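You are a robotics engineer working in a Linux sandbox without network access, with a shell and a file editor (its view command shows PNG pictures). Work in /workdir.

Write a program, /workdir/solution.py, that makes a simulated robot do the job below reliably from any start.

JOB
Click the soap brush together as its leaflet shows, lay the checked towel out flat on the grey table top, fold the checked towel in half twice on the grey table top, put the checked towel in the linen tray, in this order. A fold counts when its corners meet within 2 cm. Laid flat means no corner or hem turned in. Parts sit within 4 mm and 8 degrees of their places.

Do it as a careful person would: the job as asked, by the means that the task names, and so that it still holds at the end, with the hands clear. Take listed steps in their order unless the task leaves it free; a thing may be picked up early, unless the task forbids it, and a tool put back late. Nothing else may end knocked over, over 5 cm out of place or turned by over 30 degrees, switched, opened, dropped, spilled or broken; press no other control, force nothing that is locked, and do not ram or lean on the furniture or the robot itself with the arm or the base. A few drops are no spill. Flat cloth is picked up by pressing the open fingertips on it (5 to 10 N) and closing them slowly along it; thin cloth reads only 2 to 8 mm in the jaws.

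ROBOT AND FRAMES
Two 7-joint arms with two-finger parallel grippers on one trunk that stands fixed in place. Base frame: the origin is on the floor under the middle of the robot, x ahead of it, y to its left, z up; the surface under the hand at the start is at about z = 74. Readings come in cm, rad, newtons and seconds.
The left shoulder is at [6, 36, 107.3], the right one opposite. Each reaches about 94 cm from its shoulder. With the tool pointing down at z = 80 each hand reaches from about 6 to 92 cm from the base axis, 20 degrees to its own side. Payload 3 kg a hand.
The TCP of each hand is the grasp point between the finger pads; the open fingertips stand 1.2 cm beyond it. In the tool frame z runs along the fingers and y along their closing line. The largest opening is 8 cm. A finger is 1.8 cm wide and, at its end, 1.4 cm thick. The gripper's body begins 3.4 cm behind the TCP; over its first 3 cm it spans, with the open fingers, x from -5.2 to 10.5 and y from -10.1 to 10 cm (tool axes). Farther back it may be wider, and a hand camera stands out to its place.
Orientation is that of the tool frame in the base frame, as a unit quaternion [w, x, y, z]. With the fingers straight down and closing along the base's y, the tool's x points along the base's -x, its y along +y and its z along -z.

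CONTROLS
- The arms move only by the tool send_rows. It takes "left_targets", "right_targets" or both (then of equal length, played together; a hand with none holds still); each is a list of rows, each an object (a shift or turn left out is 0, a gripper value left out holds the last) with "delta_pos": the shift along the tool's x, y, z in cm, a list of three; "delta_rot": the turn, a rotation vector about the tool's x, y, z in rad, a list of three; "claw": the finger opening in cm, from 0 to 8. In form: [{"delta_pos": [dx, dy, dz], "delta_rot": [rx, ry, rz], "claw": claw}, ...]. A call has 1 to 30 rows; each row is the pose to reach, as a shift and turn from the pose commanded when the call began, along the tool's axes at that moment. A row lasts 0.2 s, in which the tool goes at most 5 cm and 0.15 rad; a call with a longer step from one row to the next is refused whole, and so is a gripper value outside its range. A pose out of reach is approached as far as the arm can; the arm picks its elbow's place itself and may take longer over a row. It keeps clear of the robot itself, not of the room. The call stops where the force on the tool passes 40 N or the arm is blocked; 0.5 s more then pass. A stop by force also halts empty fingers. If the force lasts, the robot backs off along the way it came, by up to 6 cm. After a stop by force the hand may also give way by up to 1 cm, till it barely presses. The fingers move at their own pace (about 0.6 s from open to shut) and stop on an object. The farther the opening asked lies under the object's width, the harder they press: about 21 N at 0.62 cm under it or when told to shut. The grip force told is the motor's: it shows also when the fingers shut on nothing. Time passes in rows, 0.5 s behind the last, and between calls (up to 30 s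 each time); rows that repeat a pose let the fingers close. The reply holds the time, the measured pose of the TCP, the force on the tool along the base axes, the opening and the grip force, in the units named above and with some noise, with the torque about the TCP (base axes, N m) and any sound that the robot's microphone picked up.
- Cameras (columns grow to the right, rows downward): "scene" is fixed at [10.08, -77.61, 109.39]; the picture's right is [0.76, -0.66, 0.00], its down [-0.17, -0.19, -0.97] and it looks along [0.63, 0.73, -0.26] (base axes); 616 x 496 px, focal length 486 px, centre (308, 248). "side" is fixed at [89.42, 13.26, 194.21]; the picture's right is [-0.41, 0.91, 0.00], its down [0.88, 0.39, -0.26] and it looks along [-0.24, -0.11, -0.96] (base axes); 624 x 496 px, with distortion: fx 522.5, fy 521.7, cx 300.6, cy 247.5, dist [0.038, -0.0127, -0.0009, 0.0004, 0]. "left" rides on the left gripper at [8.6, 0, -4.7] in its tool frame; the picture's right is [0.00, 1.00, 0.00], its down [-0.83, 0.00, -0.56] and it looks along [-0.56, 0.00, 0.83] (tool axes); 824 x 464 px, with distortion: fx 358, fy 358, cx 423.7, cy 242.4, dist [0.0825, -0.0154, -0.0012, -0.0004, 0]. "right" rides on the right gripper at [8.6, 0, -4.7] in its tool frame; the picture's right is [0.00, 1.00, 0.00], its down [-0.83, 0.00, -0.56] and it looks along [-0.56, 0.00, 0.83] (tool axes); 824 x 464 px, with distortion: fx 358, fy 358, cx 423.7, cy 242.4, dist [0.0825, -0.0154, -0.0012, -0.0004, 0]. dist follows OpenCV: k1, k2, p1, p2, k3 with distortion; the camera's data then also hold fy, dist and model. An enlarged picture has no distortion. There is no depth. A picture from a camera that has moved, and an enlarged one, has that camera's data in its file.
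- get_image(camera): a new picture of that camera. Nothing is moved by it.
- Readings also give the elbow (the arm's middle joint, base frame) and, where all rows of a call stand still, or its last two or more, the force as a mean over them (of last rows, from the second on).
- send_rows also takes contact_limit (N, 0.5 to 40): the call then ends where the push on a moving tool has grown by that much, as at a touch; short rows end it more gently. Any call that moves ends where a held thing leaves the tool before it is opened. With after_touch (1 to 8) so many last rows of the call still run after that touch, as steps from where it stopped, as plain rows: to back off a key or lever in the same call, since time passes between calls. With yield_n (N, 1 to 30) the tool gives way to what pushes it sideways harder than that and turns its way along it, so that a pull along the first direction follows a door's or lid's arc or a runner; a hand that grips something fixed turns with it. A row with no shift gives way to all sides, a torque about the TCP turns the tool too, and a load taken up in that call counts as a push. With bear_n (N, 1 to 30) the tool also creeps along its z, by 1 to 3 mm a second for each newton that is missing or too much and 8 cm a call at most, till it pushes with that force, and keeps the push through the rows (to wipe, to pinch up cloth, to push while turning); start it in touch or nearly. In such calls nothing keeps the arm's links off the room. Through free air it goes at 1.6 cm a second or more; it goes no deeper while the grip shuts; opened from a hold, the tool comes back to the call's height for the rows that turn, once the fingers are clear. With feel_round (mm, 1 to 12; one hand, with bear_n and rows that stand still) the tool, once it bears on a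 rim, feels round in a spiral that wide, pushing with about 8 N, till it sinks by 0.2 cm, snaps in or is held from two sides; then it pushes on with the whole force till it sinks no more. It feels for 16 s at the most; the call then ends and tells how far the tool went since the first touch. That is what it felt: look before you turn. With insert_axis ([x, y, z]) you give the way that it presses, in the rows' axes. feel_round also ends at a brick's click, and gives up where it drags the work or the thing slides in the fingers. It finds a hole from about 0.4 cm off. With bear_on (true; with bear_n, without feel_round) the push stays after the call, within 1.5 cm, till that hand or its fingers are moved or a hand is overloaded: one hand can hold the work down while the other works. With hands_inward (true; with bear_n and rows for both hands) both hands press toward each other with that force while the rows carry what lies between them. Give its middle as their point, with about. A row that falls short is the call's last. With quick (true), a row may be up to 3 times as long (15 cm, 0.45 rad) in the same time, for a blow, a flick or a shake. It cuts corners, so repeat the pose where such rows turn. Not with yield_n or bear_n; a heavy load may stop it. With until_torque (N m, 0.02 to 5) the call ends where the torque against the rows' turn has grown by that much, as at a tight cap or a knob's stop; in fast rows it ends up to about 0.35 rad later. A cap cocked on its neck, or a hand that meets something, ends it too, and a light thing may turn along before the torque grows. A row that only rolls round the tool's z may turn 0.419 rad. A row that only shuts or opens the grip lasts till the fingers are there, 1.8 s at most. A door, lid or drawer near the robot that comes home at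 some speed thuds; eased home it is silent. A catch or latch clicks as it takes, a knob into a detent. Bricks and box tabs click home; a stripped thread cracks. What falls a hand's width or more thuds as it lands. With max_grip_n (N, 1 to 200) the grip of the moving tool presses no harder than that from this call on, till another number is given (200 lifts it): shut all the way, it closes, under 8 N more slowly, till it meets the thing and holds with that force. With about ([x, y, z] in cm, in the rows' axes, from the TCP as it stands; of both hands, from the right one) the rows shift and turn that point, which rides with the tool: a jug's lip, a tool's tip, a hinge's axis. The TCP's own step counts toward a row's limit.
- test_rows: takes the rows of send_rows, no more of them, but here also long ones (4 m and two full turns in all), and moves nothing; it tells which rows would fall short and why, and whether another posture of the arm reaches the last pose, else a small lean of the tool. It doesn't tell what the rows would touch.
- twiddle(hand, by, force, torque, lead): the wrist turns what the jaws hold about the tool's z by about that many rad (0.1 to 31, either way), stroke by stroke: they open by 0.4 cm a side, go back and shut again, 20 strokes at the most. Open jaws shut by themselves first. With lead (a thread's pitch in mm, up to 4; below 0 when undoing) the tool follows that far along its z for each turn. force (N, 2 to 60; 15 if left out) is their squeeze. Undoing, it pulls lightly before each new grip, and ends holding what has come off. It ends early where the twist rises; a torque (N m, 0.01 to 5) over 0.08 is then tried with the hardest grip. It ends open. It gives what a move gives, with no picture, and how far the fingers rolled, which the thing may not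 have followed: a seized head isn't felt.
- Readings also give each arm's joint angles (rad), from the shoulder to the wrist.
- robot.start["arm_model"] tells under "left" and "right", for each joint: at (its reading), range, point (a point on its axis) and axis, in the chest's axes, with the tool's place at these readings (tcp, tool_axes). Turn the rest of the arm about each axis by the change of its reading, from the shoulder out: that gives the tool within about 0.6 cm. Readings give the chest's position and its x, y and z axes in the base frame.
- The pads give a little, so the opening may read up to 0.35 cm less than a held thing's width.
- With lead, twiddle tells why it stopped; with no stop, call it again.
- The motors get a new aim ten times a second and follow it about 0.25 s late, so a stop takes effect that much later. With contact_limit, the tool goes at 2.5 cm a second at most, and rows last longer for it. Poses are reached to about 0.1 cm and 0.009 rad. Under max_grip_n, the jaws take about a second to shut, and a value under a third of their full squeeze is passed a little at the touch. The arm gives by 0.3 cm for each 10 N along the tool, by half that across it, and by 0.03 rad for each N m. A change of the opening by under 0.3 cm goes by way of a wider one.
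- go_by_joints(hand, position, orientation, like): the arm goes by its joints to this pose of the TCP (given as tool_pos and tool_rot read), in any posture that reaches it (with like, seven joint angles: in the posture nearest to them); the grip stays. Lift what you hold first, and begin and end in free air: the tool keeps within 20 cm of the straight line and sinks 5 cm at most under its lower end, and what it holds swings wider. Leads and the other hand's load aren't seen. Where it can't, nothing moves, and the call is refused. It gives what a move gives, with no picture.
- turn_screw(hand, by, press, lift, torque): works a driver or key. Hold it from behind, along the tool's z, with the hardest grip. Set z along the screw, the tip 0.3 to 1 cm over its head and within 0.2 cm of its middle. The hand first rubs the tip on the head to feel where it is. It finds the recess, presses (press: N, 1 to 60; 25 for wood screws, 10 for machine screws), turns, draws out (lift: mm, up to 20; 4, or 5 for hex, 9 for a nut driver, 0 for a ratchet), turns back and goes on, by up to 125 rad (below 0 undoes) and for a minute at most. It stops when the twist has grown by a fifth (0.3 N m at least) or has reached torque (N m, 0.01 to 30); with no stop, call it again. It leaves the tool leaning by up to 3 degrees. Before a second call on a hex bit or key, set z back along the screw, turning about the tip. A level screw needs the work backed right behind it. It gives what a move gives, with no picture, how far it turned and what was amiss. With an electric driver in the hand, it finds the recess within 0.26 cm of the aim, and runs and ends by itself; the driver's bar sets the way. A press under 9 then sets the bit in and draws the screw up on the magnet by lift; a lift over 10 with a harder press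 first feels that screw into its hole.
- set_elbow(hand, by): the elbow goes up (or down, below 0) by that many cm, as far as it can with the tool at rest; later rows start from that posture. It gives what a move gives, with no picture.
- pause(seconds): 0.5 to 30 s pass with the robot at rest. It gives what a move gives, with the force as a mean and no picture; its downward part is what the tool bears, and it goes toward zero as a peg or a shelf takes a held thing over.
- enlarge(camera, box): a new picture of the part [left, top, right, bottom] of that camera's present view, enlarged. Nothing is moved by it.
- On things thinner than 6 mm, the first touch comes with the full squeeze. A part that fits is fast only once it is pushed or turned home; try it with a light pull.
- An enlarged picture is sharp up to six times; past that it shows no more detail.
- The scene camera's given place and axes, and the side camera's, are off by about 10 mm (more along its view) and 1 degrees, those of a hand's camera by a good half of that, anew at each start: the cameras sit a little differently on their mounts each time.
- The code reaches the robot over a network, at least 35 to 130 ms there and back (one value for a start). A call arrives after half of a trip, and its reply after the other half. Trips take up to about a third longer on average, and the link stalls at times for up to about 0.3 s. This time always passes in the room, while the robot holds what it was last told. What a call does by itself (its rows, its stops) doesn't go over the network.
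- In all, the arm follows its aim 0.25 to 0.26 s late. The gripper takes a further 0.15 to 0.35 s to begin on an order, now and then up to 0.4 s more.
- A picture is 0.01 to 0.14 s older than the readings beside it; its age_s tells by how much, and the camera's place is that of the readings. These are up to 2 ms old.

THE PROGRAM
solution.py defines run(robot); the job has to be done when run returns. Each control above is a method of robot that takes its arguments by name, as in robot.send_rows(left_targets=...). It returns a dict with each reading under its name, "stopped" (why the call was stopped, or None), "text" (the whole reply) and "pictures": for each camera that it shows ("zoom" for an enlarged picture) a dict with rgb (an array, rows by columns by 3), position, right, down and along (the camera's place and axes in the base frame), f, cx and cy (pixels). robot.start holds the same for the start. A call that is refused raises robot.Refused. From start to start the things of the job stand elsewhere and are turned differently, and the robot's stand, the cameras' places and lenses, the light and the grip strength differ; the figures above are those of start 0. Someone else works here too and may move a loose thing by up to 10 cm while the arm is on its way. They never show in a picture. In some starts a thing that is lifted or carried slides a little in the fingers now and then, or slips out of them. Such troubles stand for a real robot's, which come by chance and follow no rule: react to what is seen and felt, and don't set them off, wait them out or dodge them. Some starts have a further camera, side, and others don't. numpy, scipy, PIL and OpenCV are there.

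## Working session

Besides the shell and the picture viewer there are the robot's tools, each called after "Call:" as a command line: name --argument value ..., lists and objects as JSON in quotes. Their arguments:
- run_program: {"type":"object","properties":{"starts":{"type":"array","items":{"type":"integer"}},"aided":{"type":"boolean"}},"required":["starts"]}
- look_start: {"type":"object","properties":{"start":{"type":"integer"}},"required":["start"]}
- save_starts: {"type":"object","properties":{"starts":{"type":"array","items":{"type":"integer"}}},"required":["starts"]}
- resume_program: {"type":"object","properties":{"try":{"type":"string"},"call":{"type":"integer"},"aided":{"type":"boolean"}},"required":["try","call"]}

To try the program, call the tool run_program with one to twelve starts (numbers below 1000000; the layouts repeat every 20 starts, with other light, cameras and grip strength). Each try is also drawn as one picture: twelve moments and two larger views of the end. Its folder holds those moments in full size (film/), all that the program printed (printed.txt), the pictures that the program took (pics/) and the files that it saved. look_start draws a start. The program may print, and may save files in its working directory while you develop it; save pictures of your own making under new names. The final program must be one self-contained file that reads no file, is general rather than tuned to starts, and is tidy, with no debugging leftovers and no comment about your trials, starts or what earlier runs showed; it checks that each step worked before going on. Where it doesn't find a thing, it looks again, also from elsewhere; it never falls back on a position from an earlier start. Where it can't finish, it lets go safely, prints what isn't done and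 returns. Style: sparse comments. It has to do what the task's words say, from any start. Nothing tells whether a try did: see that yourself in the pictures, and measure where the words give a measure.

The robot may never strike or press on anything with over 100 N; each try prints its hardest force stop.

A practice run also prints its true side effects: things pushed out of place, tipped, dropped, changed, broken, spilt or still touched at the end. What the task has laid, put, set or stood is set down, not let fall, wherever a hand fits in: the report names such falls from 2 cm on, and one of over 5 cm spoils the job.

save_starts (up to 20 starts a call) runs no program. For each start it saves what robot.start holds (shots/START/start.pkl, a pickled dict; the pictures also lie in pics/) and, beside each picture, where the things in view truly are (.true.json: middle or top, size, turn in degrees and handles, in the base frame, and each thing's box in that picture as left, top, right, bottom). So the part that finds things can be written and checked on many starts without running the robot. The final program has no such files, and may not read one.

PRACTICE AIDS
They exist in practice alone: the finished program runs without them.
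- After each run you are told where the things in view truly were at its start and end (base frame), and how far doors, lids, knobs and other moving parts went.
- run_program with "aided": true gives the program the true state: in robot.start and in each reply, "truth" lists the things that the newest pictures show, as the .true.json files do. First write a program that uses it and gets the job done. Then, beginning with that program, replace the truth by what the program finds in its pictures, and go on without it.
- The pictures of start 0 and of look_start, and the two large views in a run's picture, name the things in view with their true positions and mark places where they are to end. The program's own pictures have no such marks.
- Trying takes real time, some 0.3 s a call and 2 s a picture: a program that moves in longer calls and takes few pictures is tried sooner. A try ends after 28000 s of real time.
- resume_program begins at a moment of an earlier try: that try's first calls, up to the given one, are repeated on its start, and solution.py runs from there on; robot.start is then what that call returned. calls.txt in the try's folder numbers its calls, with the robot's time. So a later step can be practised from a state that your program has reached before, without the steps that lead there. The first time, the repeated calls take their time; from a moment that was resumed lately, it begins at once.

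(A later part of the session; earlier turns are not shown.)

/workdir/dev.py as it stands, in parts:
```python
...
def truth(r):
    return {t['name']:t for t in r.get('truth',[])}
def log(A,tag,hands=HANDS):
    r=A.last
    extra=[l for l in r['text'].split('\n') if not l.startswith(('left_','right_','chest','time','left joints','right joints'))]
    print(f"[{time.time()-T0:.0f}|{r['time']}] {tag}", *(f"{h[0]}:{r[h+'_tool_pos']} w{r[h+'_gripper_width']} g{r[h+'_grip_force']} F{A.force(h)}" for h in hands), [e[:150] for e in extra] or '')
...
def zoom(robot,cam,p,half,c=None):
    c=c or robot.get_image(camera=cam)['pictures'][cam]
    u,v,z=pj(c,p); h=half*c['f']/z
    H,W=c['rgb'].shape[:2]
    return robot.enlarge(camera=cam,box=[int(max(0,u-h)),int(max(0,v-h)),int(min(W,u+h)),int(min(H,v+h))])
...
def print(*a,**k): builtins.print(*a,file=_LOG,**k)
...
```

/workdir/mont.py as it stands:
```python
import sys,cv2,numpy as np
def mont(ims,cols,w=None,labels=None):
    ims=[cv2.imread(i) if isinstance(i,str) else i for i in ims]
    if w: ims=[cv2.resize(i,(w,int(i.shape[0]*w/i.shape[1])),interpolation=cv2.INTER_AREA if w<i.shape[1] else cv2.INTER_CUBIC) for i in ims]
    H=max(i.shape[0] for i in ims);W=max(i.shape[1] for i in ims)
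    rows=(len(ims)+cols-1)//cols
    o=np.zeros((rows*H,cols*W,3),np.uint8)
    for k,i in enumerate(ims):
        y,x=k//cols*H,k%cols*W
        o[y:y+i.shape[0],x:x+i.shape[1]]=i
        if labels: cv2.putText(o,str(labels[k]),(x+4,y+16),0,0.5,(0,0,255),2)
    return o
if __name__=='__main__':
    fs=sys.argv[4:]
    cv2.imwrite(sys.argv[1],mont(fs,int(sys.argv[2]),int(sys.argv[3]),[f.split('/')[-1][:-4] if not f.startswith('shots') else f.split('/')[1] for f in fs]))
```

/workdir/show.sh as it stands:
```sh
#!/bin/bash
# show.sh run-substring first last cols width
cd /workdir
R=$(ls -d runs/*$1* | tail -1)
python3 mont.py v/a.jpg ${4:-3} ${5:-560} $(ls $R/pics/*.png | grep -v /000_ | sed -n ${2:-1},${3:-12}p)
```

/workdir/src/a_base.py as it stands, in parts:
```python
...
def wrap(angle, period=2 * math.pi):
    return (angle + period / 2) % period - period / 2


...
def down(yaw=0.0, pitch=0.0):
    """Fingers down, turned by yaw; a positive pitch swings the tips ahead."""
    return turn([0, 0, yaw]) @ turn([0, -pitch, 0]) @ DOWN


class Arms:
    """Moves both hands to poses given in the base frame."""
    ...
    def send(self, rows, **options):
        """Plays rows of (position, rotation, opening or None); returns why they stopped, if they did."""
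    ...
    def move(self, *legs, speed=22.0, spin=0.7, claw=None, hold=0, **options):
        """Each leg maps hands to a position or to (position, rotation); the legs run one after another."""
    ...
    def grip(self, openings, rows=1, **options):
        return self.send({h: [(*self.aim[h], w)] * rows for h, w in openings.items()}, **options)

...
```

Call:
run_program --starts '[10]' --aided true

```text
start 10: the program ran to its end; ended at 33 s after 18 calls; force stops 0; side effects: check towel is still touched; picture: runs/005_start10/film.png
truly, at the start (base frame, cm): brush dish middle [52.5, 22.1, 75.0], turned -77.0 degrees; bristle head middle [60.2, 7.0, 76.1], turned -24.0 degrees; brush seal middle [62.1, 33.2, 74.9], turned -78.0 degrees; soap chamber middle [38.2, 12.2, 76.2], turned 28.0 degrees; push top middle [34.7, 24.3, 74.9], turned 58.0 degrees; checked towel middle [55.9, -7.8, 76.0], its own corners [[52.2, 2.9, 74.1], [59.6, -4.5, 74.2], [62.4, -5.7, 74.1], [44.7, -15.4, 74.5]], 21% lying open; grey table top top [62.7, -9.8, 74.0], turned -90.0 degrees; linen tray top [53.2, -42.1, 74.6], turned -87.0 degrees; ring rest middle [62.1, 33.2, 74.3], turned -78.0 degrees; soap brush leaflet middle [79.9, 11.9, 87.3], turned -88.0 degrees; linen tray middle [53.2, -42.1, 75.4], turned -87.0 degrees
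truly, at the end (base frame, cm): brush dish middle [52.5, 22.1, 75.0], turned -77.0 degrees; bristle head middle [60.2, 7.0, 76.1], turned -24.0 degrees; brush seal middle [62.1, 33.2, 74.9], turned -78.0 degrees; soap chamber middle [38.2, 12.2, 76.2], turned 28.0 degrees; push top middle [34.7, 24.3, 74.9], turned 58.0 degrees; checked towel middle [50.4, -9.9, 113.6], its own corners [[57.4, -5.2, 101.3], [46.1, -14.0, 88.7], [51.1, -8.4, 107.8], [50.2, -7.0, 134.0]], 11% lying open; grey table top top [62.7, -9.8, 74.0], turned -90.0 degrees; linen tray top [53.2, -42.1, 74.6], turned -87.0 degrees; ring rest middle [62.1, 33.2, 74.3], turned -78.0 degrees
```

```bash
cd /workdir; R=$(ls -d runs/* | tail -1); cat $R/log.txt; ./show.sh
```

```text
[31|16.5] pinched op5 f8 r:[48.83, -15.39, 75.52] w0.6 g9.8 F[-0.06 -0.76  7.73] 
[44|20.6] lifted l:[49.93, 35.07, 110.02] w8.02 g0.0 F[ 0.1  0.5 -0.3] r:[49.99, -8.4, 136.61] w0.43 g4.4 F[ 0.  -0.4 -1.6] 
[46|22.2] w l:[49.93, 35.07, 110.02] w8.02 g0.0 F[-0.09  0.15 -0.07] r:[49.98, -8.4, 136.6] w0.43 g4.5 F[-0.04 -0.04 -0.55] 
([[50.7, -0.5, 101.4], [52.9, -14.3, 88.6], [50.2, -8.8, 107.7], [49.1, -7.3, 134.0]], 0.11)
[53|25.4] look l:[49.93, 35.03, 112.04] w8.02 g0.0 F[0.7 0.  0.7] r:[49.97, -8.42, 136.59] w0.43 g3.9 F[ 0.5 -0.2 -0.4] 
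([[51.8, -0.3, 101.4], [52.7, -14.7, 88.6], [50.4, -8.6, 107.7], [49.1, -7.3, 134.0]], 0.11)
[58|27.2] turn l:[49.92, 35.04, 112.04] w8.02 g0.1 F[ 0.3 -0.4  0. ] r:[49.91, -8.33, 136.69] w0.42 g3.6 F[ 0.4  0.7 -0.1] 
([[43.5, -3.3, 101.8], [57.1, -9.3, 88.6], [50.6, -8.4, 107.8], [48.5, -8.2, 134.0]], 0.12)
[63|29.0] turn l:[49.94, 35.06, 112.03] w8.02 g0.0 F[-0.3  0.7  0.7] r:[50.01, -8.32, 136.74] w0.42 g3.4 F[-0.6 -0.2 -0.3] 
([[41.5, -8.6, 101.7], [56.0, -3.7, 88.7], [50.5, -8.1, 107.8], [49.0, -9.3, 134.0]], 0.12)
[72|33.2] turn l:[49.92, 35.04, 112.04] w8.02 g0.0 F[0.2 0.1 0.2] r:[49.97, -8.31, 136.67] w0.43 g4.5 F[ 0.   0.5 -0.1] 
([[57.4, -5.2, 101.3], [46.1, -14.1, 88.7], [51.1, -8.4, 107.8], [50.2, -7.0, 134.0]], 0.11)
```

View /workdir/v/a.jpg

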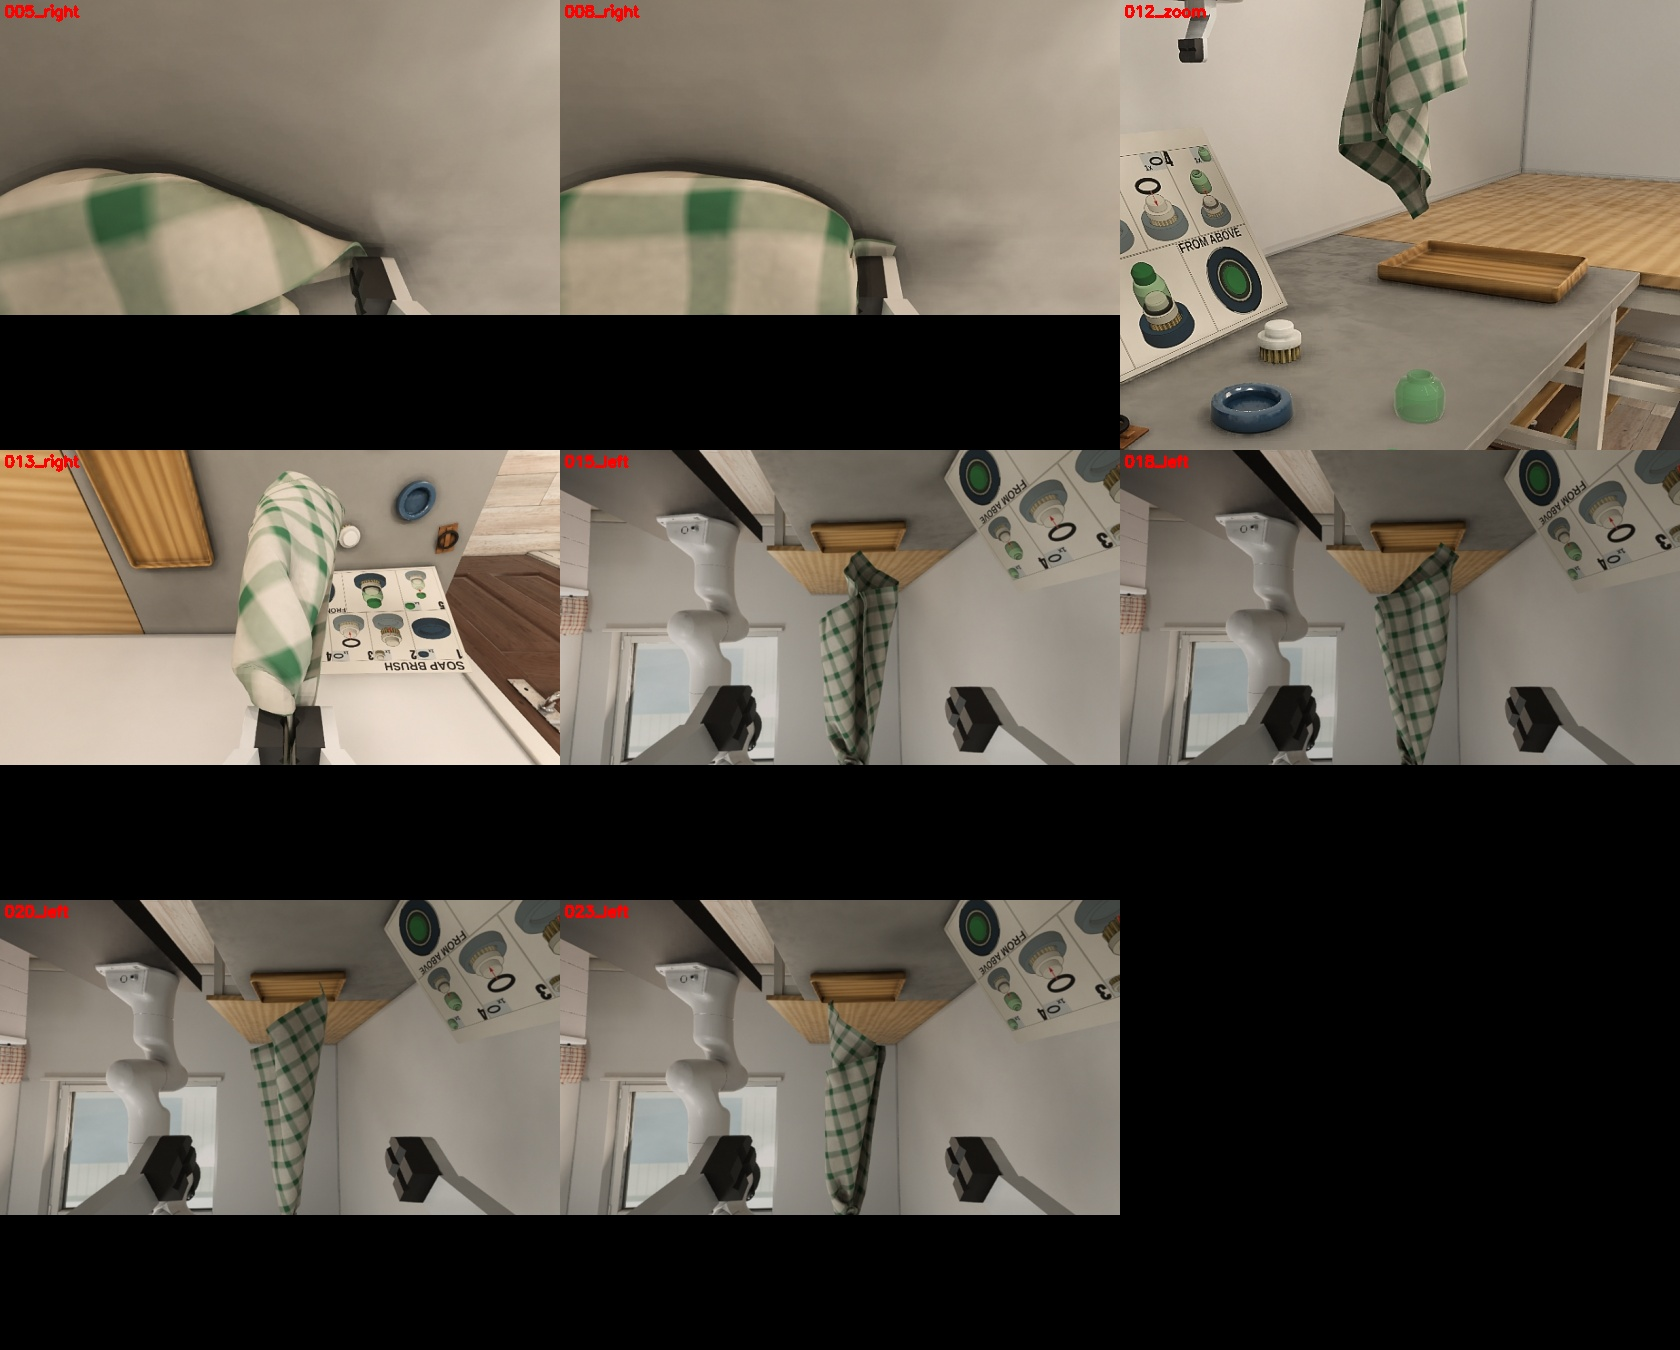

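```bash
cd /workdir; cat > solution.py <<'E'
exec(open('/workdir/dev.py').read())
CAM=np.array([8.6,0,-4.7]); ALONG=np.array([-0.563,0,0.826])
def viewpose(target,d,yaw,pitch):
    R=down(yaw,pitch)
    return (np.array(target)-d*(R@ALONG)-R@CAM,R)
def run(robot):
    A=Arms(robot); T=truth(robot.start); sc=robot.start['pictures']['scene']
    def P(n): 
        T.update(truth(A.last)); return np.array(T[n]['centre'])
    for yaw,pitch,d,y in [(0,-0.4,52,20),(0.7,-0.15,50,10),(-0.45,-0.3,46,30),(0,0.05,48,22)]:
        A.move({h:viewpose([66,SIDE[h]*y,74],d,-SIDE[h]*yaw,pitch) for h in HANDS},hold=1); log(A,'view')
        for h in HANDS: T.update(truth(robot.get_image(camera=h)))
    h='left'
    for n,gz,op,seat in [('bristle head',4.3,6.5,0.5),('brush seal',1.75,7,2.7),('soap chamber',2.6,8,3.8),('push top',1.55,6,7.4)]:
        c=P(n); yaw=0
        if n=='brush seal': yaw=wrap(math.radians(T['ring rest']['yaw']+90),math.pi)
        d=P('brush dish')
        A.go(h,(at(d,90),down(0)),hold=1,claw=8); T.update(truth(robot.get_image(camera=h)))
        A.go(h,(at(c,86),down(yaw)),hold=1); T.update(truth(robot.get_image(camera=h))); c=P(n)
        A.go(h,at(c,82),at(c,74+gz),claw=op,speed=12); robot.get_image(camera=h)
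        A.grip({h:0}); log(A,n+' gripped',[h])
        z=74+gz+seat
        A.go(h,at(c,z+2.5),(at(d,z+2.5),down(0)),speed=15); log(A,'over',[h]); r=robot.get_image(camera=h); T.update(truth(r)); print(T[n])
        d=P('brush dish' if n=='bristle head' else 'bristle head'); e=d-P(n); q=A.aim[h][0]+e
        A.go(h,at(q,z+2.0))
        A.go(h,at(q,z-1.0),contact_limit=5,speed=2); log(A,'touch',[h]); P(n); print(T[n])
        zoom(robot,'scene',at(d,79),7,sc)
        A.send({h:[(*A.aim[h],None)]*8},bear_n=20); log(A,'pushed',[h]); P(n); print(T[n])
        A.grip({h:op}); A.go(h,at(q,90)); log(A,'left',[h])
        r=zoom(robot,'scene',at(d,79),7,sc); print(truth(r).get(n))
    A.go(h,(at(d,90),down(0)),hold=1,claw=8); robot.get_image(camera=h)
E
```

```text
(no output)
```

Call:
run_program --starts '[3,4,7,10]' --aided true

```text
start 3: the program ran to its end; ended at 82 s after 78 calls; force stops 0; side effects: none; picture: runs/006_start3/film.png
truly, at the start (base frame, cm): brush dish middle [68.2, 29.2, 75.0], turned 172.0 degrees; bristle head middle [59.6, 41.7, 76.1], turned -32.0 degrees; brush seal middle [71.5, 46.1, 74.9], turned -111.0 degrees; soap chamber middle [47.5, 40.1, 76.2], turned -72.0 degrees; push top middle [52.8, 49.6, 74.9], turned -116.0 degrees; checked towel middle [66.0, 1.5, 76.1], its own corners [[64.7, 13.4, 74.1], [71.3, 5.0, 74.1], [73.6, 4.2, 74.1], [61.0, -8.5, 74.1]], 20% lying open; grey table top top [72.7, 5.2, 74.0], turned -90.0 degrees; linen tray top [66.1, -27.4, 74.6], turned -89.0 degrees; ring rest middle [71.5, 46.1, 74.3], turned -111.0 degrees; linen tray middle [66.1, -27.4, 75.4], turned -89.0 degrees; soap brush leaflet middle [92.1, 22.7, 87.3], turned -87.0 degrees
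truly, at the end (base frame, cm): brush dish middle [68.6, 29.2, 75.0], turned 171.0 degrees; bristle head middle [68.8, 29.2, 76.9], turned -32.0 degrees; brush seal middle [68.8, 29.2, 77.9], turned -90.0 degrees; soap chamber middle [68.7, 29.2, 80.5], turned -73.0 degrees; push top middle [68.7, 29.2, 83.0], turned -116.0 degrees; checked towel middle [66.0, 1.5, 76.1], its own corners [[64.7, 13.4, 74.1], [71.3, 5.0, 74.1], [73.6, 4.2, 74.1], [61.0, -8.5, 74.1]], 20% lying open; grey table top top [72.7, 5.2, 74.0], turned -90.0 degrees; linen tray top [66.1, -27.4, 74.6], turned -89.0 degrees; ring rest middle [71.5, 46.2, 74.3], turned -111.0 degrees; soap brush leaflet middle [92.1, 22.7, 87.3], turned -87.0 degrees; linen tray middle [66.1, -27.4, 75.4], turned -89.0 degrees

start 4: the program ran to its end; ended at 79 s after 78 calls; force stops 0; side effects: none; picture: runs/006_start4/film.png
truly, at the start (base frame, cm): brush dish middle [63.4, 21.5, 75.0], turned 88.0 degrees; bristle head middle [53.5, 21.8, 76.1], turned -37.0 degrees; brush seal middle [78.5, 33.5, 74.9], turned -71.0 degrees; soap chamber middle [78.4, 17.1, 76.2], turned 43.0 degrees; push top middle [53.9, 32.2, 74.9], turned -134.0 degrees; checked towel middle [63.7, -10.8, 75.8], its own corners [[57.9, 0.3, 74.1], [67.0, -5.0, 74.1], [70.3, -6.8, 74.5], [52.8, -26.2, 74.3]], 25% lying open; grey table top top [77.8, -4.8, 74.0], turned -90.0 degrees; linen tray top [78.8, -36.9, 74.6], turned -101.0 degrees; linen tray middle [78.8, -36.9, 75.4], turned -101.0 degrees; ring rest middle [78.5, 33.5, 74.3], turned -71.0 degrees
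truly, at the end (base frame, cm): brush dish middle [63.5, 21.5, 75.0], turned 88.0 degrees; bristle head middle [63.6, 21.5, 76.9], turned -41.0 degrees; brush seal middle [63.6, 21.6, 77.9], turned -93.0 degrees; soap chamber middle [63.6, 21.5, 80.4], turned 47.0 degrees; push top middle [63.6, 21.5, 82.9], turned -130.0 degrees; checked towel middle [63.7, -10.8, 75.8], its own corners [[57.9, 0.3, 74.1], [67.0, -5.0, 74.1], [70.3, -6.8, 74.5], [52.8, -26.2, 74.3]], 25% lying open; grey table top top [77.8, -4.8, 74.0], turned -90.0 degrees; linen tray top [78.8, -36.9, 74.6], turned -101.0 degrees; ring rest middle [78.5, 33.4, 74.3], turned -71.0 degrees; soap brush leaflet middle [97.0, 17.6, 87.3], turned -89.0 degrees

start 7: the program crashed; ended at 77 s after 72 calls; force stops 1, the hardest at 40 N; side effects: none; picture: runs/006_start7/film.png
truly, at the start (base frame, cm): brush dish middle [74.1, 18.8, 75.0], turned -115.0 degrees; bristle head middle [67.2, 31.6, 76.1], turned 54.0 degrees; brush seal middle [69.2, 41.2, 74.9], turned -70.0 degrees; soap chamber middle [56.0, 25.5, 76.2], turned 154.0 degrees; push top middle [46.1, 40.1, 74.9], turned -130.0 degrees; checked towel middle [67.2, -0.8, 75.9], its own corners [[64.6, 11.0, 74.1], [71.6, 3.0, 74.2], [73.4, 2.3, 74.1], [58.5, -7.0, 74.1]], 21% lying open; grey table top top [72.7, 0.2, 74.0], turned -90.0 degrees; linen tray top [62.2, -29.9, 74.6], turned -85.0 degrees; ring rest middle [69.2, 41.2, 74.3], turned -70.0 degrees; linen tray middle [62.2, -29.9, 75.4], turned -85.0 degrees
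truly, at the end (base frame, cm): brush dish middle [74.1, 18.8, 75.0], turned -115.0 degrees; bristle head middle [74.3, 18.6, 76.9], turned 54.0 degrees; brush seal middle [69.8, 39.7, 74.9], turned -65.0 degrees; soap chamber middle [74.3, 18.6, 80.4], turned 154.0 degrees; push top middle [47.7, 31.4, 74.9], turned -133.0 degrees; checked towel middle [67.2, -0.8, 75.9], its own corners [[64.6, 11.0, 74.1], [71.6, 3.0, 74.2], [73.4, 2.3, 74.1], [58.5, -7.0, 74.1]], 21% lying open; grey table top top [72.7, 0.2, 74.0], turned -90.0 degrees; linen tray top [62.2, -29.9, 74.6], turned -85.0 degrees; soap brush leaflet middle [93.4, 20.2, 87.3], turned -90.0 degrees; ring rest middle [69.5, 40.3, 74.3], turned -69.0 degrees; dish drainer leaflet middle [88.4, 22.2, 54.3], turned -90.0 degrees; linen tray middle [62.2, -29.9, 75.4], turned -85.0 degrees
Traceback (most recent call last):
  File "solution.py", line 26, in run
    A.go(h,at(q,z-1.0),contact_limit=5,speed=2); log(A,'touch',[h]); P(n); print(T[n])
    ~~~~^^^^^^^^^^^^^^^^^^^^^^^^^^^^^^^^^^^^^^^
  File "/workdir/src/a_base.py", line 127, in go
    return self.move(*({hand: s} for s in stops), claw=None if claw is None else {hand: claw}, **options)
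           ~~~~~~~~~^^^^^^^^^^^^^^^^^^^^^^^^^^^^^^^^^^^^^^^^^^^^^^^^^^^^^^^^^^^^^^^^^^^^^^^^^^^^^^^^^^^^^
  File "/workdir/src/a_base.py", line 124, in move
    return self.send({h: r + [r[-1]] * hold for h, r in rows.items()}, **options)
           ~~~~~~~~~^^^^^^^^^^^^^^^^^^^^^^^^^^^^^^^^^^^^^^^^^^^^^^^^^^^^^^^^^^^^^
  File "/workdir/src/a_base.py", line 96, in send
    self.last = self.robot.send_rows(**targets, **options)
                ~~~~~~~~~~~~~~~~~~~~^^^^^^^^^^^^^^^^^^^^^^
Refused: row 1 steps farther than a row can; nothing moved

start 10: the program ran to its end; ended at 75 s after 78 calls; force stops 0; side effects: none; picture: runs/006_start10/film.png
truly, at the start (base frame, cm): brush dish middle [52.5, 22.1, 75.0], turned -77.0 degrees; bristle head middle [60.2, 7.0, 76.1], turned -24.0 degrees; brush seal middle [62.1, 33.2, 74.9], turned -78.0 degrees; soap chamber middle [38.2, 12.2, 76.2], turned 28.0 degrees; push top middle [34.7, 24.3, 74.9], turned 58.0 degrees; checked towel middle [55.9, -7.8, 76.0], its own corners [[52.2, 2.9, 74.1], [59.6, -4.5, 74.2], [62.4, -5.7, 74.1], [44.7, -15.4, 74.5]], 21% lying open; grey table top top [62.7, -9.8, 74.0], turned -90.0 degrees; linen tray top [53.2, -42.1, 74.6], turned -87.0 degrees; ring rest middle [62.1, 33.2, 74.3], turned -78.0 degrees; soap brush leaflet middle [79.9, 11.9, 87.3], turned -88.0 degrees; linen tray middle [53.2, -42.1, 75.4], turned -87.0 degrees
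truly, at the end (base frame, cm): brush dish middle [52.6, 22.0, 75.0], turned -77.0 degrees; bristle head middle [52.8, 21.9, 76.9], turned -24.0 degrees; brush seal middle [52.7, 22.0, 77.9], turned -90.0 degrees; soap chamber middle [52.8, 21.9, 80.4], turned 28.0 degrees; push top middle [52.8, 21.9, 82.9], turned 58.0 degrees; checked towel middle [55.9, -7.8, 76.0], its own corners [[52.2, 2.9, 74.1], [59.6, -4.5, 74.2], [62.4, -5.7, 74.1], [44.7, -15.4, 74.5]], 21% lying open; grey table top top [62.7, -9.8, 74.0], turned -90.0 degrees; linen tray top [53.2, -42.1, 74.6], turned -87.0 degrees; ring rest middle [62.1, 33.2, 74.3], turned -78.0 degrees; soap brush leaflet middle [79.9, 11.9, 87.3], turned -88.0 degrees; linen tray middle [53.2, -42.1, 75.4], turned -87.0 degrees
truly, parts that move: door lever turns from 0 (shut) to 40 (open) degrees: -0 at the start, -0 to -0 on the way, -0 at the end
```

```bash
cd /workdir; for R in $(ls -d runs/* | tail -4); do stat -c '%w %y' $R/log.txt; done;  R=$(ls -d runs/*start10 | tail -1); cut -c1-260 $R/log.txt; ./show.sh start10 1 8 2 824
```

```text
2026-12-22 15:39:38.744050315 +0000 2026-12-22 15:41:56.556054576 +0000
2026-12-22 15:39:35.480050214 +0000 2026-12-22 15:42:00.844054708 +0000
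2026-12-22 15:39:40.776050378 +0000 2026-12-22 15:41:55.888054555 +0000
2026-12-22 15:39:32.776050130 +0000 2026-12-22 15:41:30.424053768 +0000
[1|1.8] view l:[61.81, 20.05, 117.21] w8.02 g0.0 F[-0.5  0.2 -0.7] r:[62.06, -20.14, 117.26] w8.01 g0.0 F[-0.3  0.  -0.3] 
[5|3.9] view l:[55.26, 18.98, 113.26] w8.02 g0.0 F[-1.5 -0.3 -0.7] r:[55.38, -18.91, 113.15] w8.01 g0.0 F[-0.4  0.3  0.7] 
[9|6.5] view l:[59.97, 27.0, 111.07] w8.02 g0.1 F[ 0.5  1.  -0.9] r:[59.94, -27.2, 110.99] w8.01 g0.1 F[0.4 0.1 1. ] 
[12|8.4] view l:[45.73, 21.99, 107.99] w8.02 g0.0 F[-0.2  0.3  0.1] r:[45.76, -22.02, 107.78] w8.01 g0.0 F[ 0.2 -0.2 -0.2] 
[24|15.0] bristle head gripped l:[60.18, 6.93, 78.29] w3.48 g35.1 F[ 0.09  0.17 -0.13] 
[27|16.9] over l:[52.35, 22.2, 81.27] w3.48 g35.1 F[-0.4  0.4  0.2] 
{'name': 'bristle head', 'centre': [52.4, 22.2, 79.1], 'size': [5.4, 5.4, 4.3], 'yaw': -24.0, 'tilt': 0, 'foot_top_z': [77.0, 81.3]}
[33|19.6] touch l:[52.55, 21.95, 79.12] w3.48 g34.8 F[0.  0.6 0.5] ["stopped in row 7 (left hand): the force on the tool changed by as much as was asked; the commanded pose now lies on the row's line, as far along as th"]
{'name': 'bristle head', 'centre': [52.6, 22.0, 76.9], 'size': [5.4, 5.4, 4.3], 'yaw': -24.0, 'tilt': 0, 'foot_top_z': [74.8, 79.1]}
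[39|21.8] pushed l:[52.65, 21.93, 79.09] w3.48 g34.3 F[-5.28  1.5  18.48] 
{'name': 'bristle head', 'centre': [52.7, 21.9, 76.9], 'size': [5.4, 5.4, 4.3], 'yaw': -24.0, 'tilt': 0, 'foot_top_z': [74.8, 79.1]}
[43|25.0] left l:[52.61, 22.05, 89.19] w6.44 g0.0 F[ 1.  -0.4 -0.8] 
{'name': 'bristle head', 'centre': [52.7, 21.9, 76.9], 'size': [5.4, 5.4, 4.3], 'yaw': -24.0, 'tilt': 0, 'foot_top_z': [74.8, 79.1]}
[55|30.8] brush seal gripped l:[61.94, 33.16, 75.77] w2.13 g35.5 F[0.09 0.13 0.02] 
[58|32.8] over l:[52.57, 22.22, 80.93] w2.13 g35.4 F[ 0.1  0.9 -0.1] 
{'name': 'brush seal', 'centre': [52.7, 22.2, 80.1], 'size': [4.8, 4.8, 0.4], 'yaw': -90.0, 'tilt': 0, 'foot_top_z': [79.9, 80.3]}
[62|34.5] touch l:[52.57, 21.86, 80.34] w2.12 g35.2 F[-0.1  0.8  0.5] ["stopped in row 2 (left hand): the force on the tool changed by as much as was asked; the commanded pose now lies on the row's line, as far along as th"]
{'name': 'brush seal', 'centre': [52.7, 21.9, 79.5], 'size': [4.8, 4.8, 0.4], 'yaw': -90.0, 'tilt': 0, 'foot_top_z': [79.2, 79.7]}
[68|36.8] pushed l:[52.59, 21.83, 80.32] w2.12 g34.7 F[-4.48  3.77 18.3 ] 
{'name': 'brush seal', 'centre': [52.7, 21.8, 79.5], 'size': [4.8, 4.8, 0.4], 'yaw': -90.0, 'tilt': 0, 'foot_top_z': [79.2, 79.7]}
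[74|40.1] left l:[52.38, 21.69, 89.12] w6.95 g0.0 F[-0.5  0.2 -0.8] 
{'name': 'brush seal', 'centre': [52.7, 21.8, 78.6], 'size': [4.8, 4.8, 0.4], 'yaw': -92.0, 'tilt': 16, 'foot_top_z': [77.5, 79.7]}
[86|46.7] soap chamber gripped l:[38.24, 12.32, 76.63] w5.08 g35.0 F[-0.04  0.21  0.28] 
[91|49.0] over l:[52.61, 21.99, 83.09] w5.08 g35.0 F[ 0.4 -0.4 -0.1] 
{'name': 'soap chamber', 'centre': [52.6, 22.0, 82.7], 'size': [5.2, 5.2, 4.4], 'yaw': 28.0, 'tilt': 0, 'foot_top_z': [80.4, 84.9]}
[96|51.7] touch l:[52.72, 21.9, 80.82] w5.08 g35.2 F[0.2 0.2 0.9] ['heard: snap', "stopped in row 7 (left hand): the force on the tool changed by as much as was asked; the commanded pose now lies on the row's line, as far along as th"]
{'name': 'soap chamber', 'centre': [52.7, 21.9, 80.4], 'size': [5.2, 5.2, 4.4], 'yaw': 28.0, 'tilt': 0, 'foot_top_z': [78.2, 82.6]}
[104|53.9] pushed l:[52.81, 21.93, 80.76] w5.08 g34.7 F[-4.02  0.56 17.91] 
{'name': 'soap chamber', 'centre': [52.8, 21.9, 80.3], 'size': [5.2, 5.2, 4.4], 'yaw': 28.0, 'tilt': 0, 'foot_top_z': [78.1, 82.6]}
[107|57.0] left l:[52.36, 22.1, 89.2] w7.99 g0.0 F[ 0.   0.7 -0.5] 
{'name': 'soap chamber', 'centre': [52.7, 21.9, 80.4], 'size': [5.2, 5.2, 4.4], 'yaw': 29.0, 'tilt': 0, 'foot_top_z': [78.2, 82.6]}
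[117|62.7] push top gripped l:[34.78, 24.25, 75.48] w3.49 g35.1 F[ 0.2  -0.03  0.05] 
[122|65.2] over l:[52.66, 21.82, 85.34] w3.49 g34.8 F[-0.7 -0.8 -0.2] 
{'name': 'push top', 'centre': [52.6, 21.8, 84.8], 'size': [3.6, 3.6, 1.9], 'yaw': 58.0, 'tilt': 0, 'foot_top_z': [83.9, 85.8]}
[128|67.8] touch l:[52.79, 21.97, 83.44] w3.49 g35.4 F[0.7 1.6 0.5] ['heard: snap', "stopped in row 6 (left hand): the force on the tool changed by as much as was asked; the commanded pose now lies on the row's line, as far along as th"]
{'name': 'push top', 'centre': [52.7, 22.0, 82.9], 'size': [3.6, 3.6, 1.9], 'yaw': 58.0, 'tilt': 0, 'foot_top_z': [82.0, 83.9]}
[133|70.0] pushed l:[52.92, 21.89, 83.41] w3.49 g35.1 F[-2.82  2.17 17.96] 
{'name': 'push top', 'centre': [52.8, 21.9, 82.9], 'size': [3.6, 3.6, 1.9], 'yaw': 58.0, 'tilt': 1, 'foot_top_z': [81.9, 83.9]}
[136|73.0] left l:[52.37, 22.13, 89.22] w6.02 g0.0 F[-0.3 -0.3 -0.6] 
{'name': 'push top', 'centre': [52.8, 21.9, 82.9], 'size': [3.6, 3.6, 1.9], 'yaw': 58.0, 'tilt': 0, 'foot_top_z': [82.0, 83.9]}
```

View /workdir/v/a.jpg

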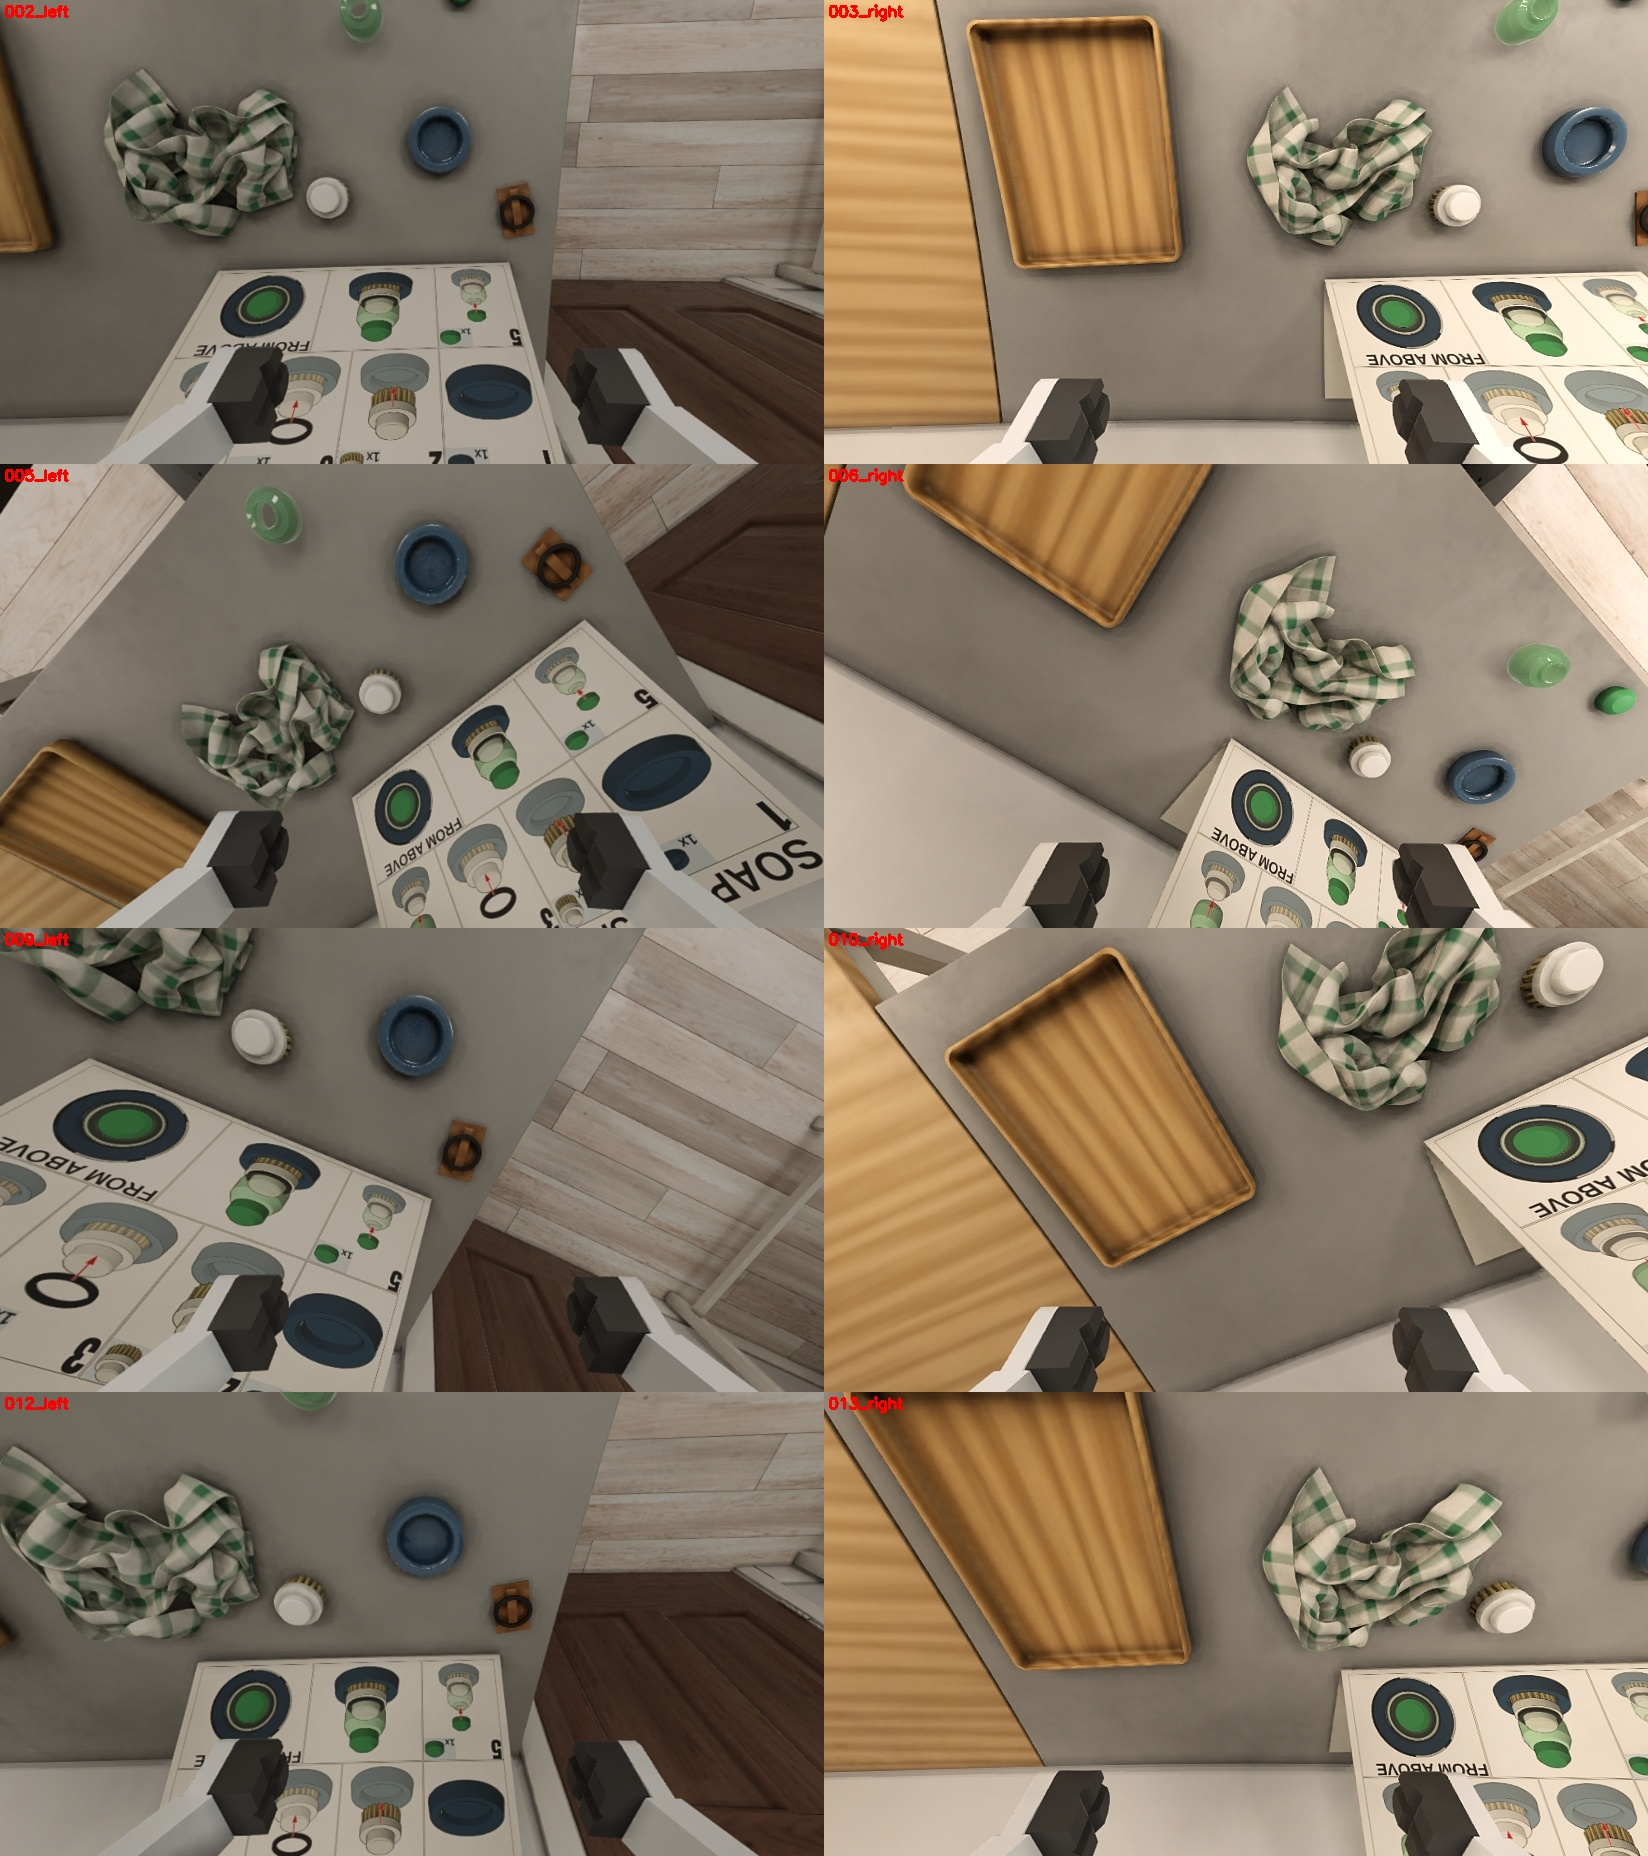

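```bash
cd /workdir; R=$(ls -d runs/*start7 | tail -1); cut -c1-230 $R/log.txt | sed -n '14,17p;31,40p'; ./show.sh start10 9 33 5 400
```

```text
[51|34.5] brush seal gripped l:[69.18, 41.36, 76.33] w0.01 g23.3 F[-0.03  0.02 -0.13] 
[53|37.1] over l:[74.08, 19.0, 81.33] w0.01 g22.8 F[-0.1  1.1  0. ] 
{'name': 'brush seal', 'centre': [69.8, 39.7, 74.9], 'size': [4.8, 4.8, 0.4], 'yaw': -65.0, 'tilt': 14, 'foot_top_z': [74.1, 75.7]}
[58|40.5] touch l:[77.77, -0.31, 80.22] w0.01 g22.9 F[ 0.1 -0.1 -0.7] ['left hand out of reach, approached as far as the arm can: row 3 (row 3: the arm is stretched; short by 0.6 cm and 0.0 rad)']
{'name': 'soap chamber', 'centre': [74.3, 18.6, 80.4], 'size': [5.2, 5.2, 4.4], 'yaw': 154.0, 'tilt': 0, 'foot_top_z': [78.2, 82.6]}
[114|70.8] push top gripped l:[45.96, 40.01, 77.08] w0.0 g20.9 F[-0.06  0.26 -0.2 ] ['stops so far: 1, the hardest at 40 N']
[116|74.4] over l:[74.16, 18.68, 85.63] w0.0 g21.0 F[-0.1  1.1 -0.3] ['stops so far: 1, the hardest at 40 N']
{'name': 'push top', 'centre': [47.7, 31.4, 74.9], 'size': [3.6, 3.6, 1.9], 'yaw': -133.0, 'tilt': 0, 'foot_top_z': [74.0, 75.9]}
```

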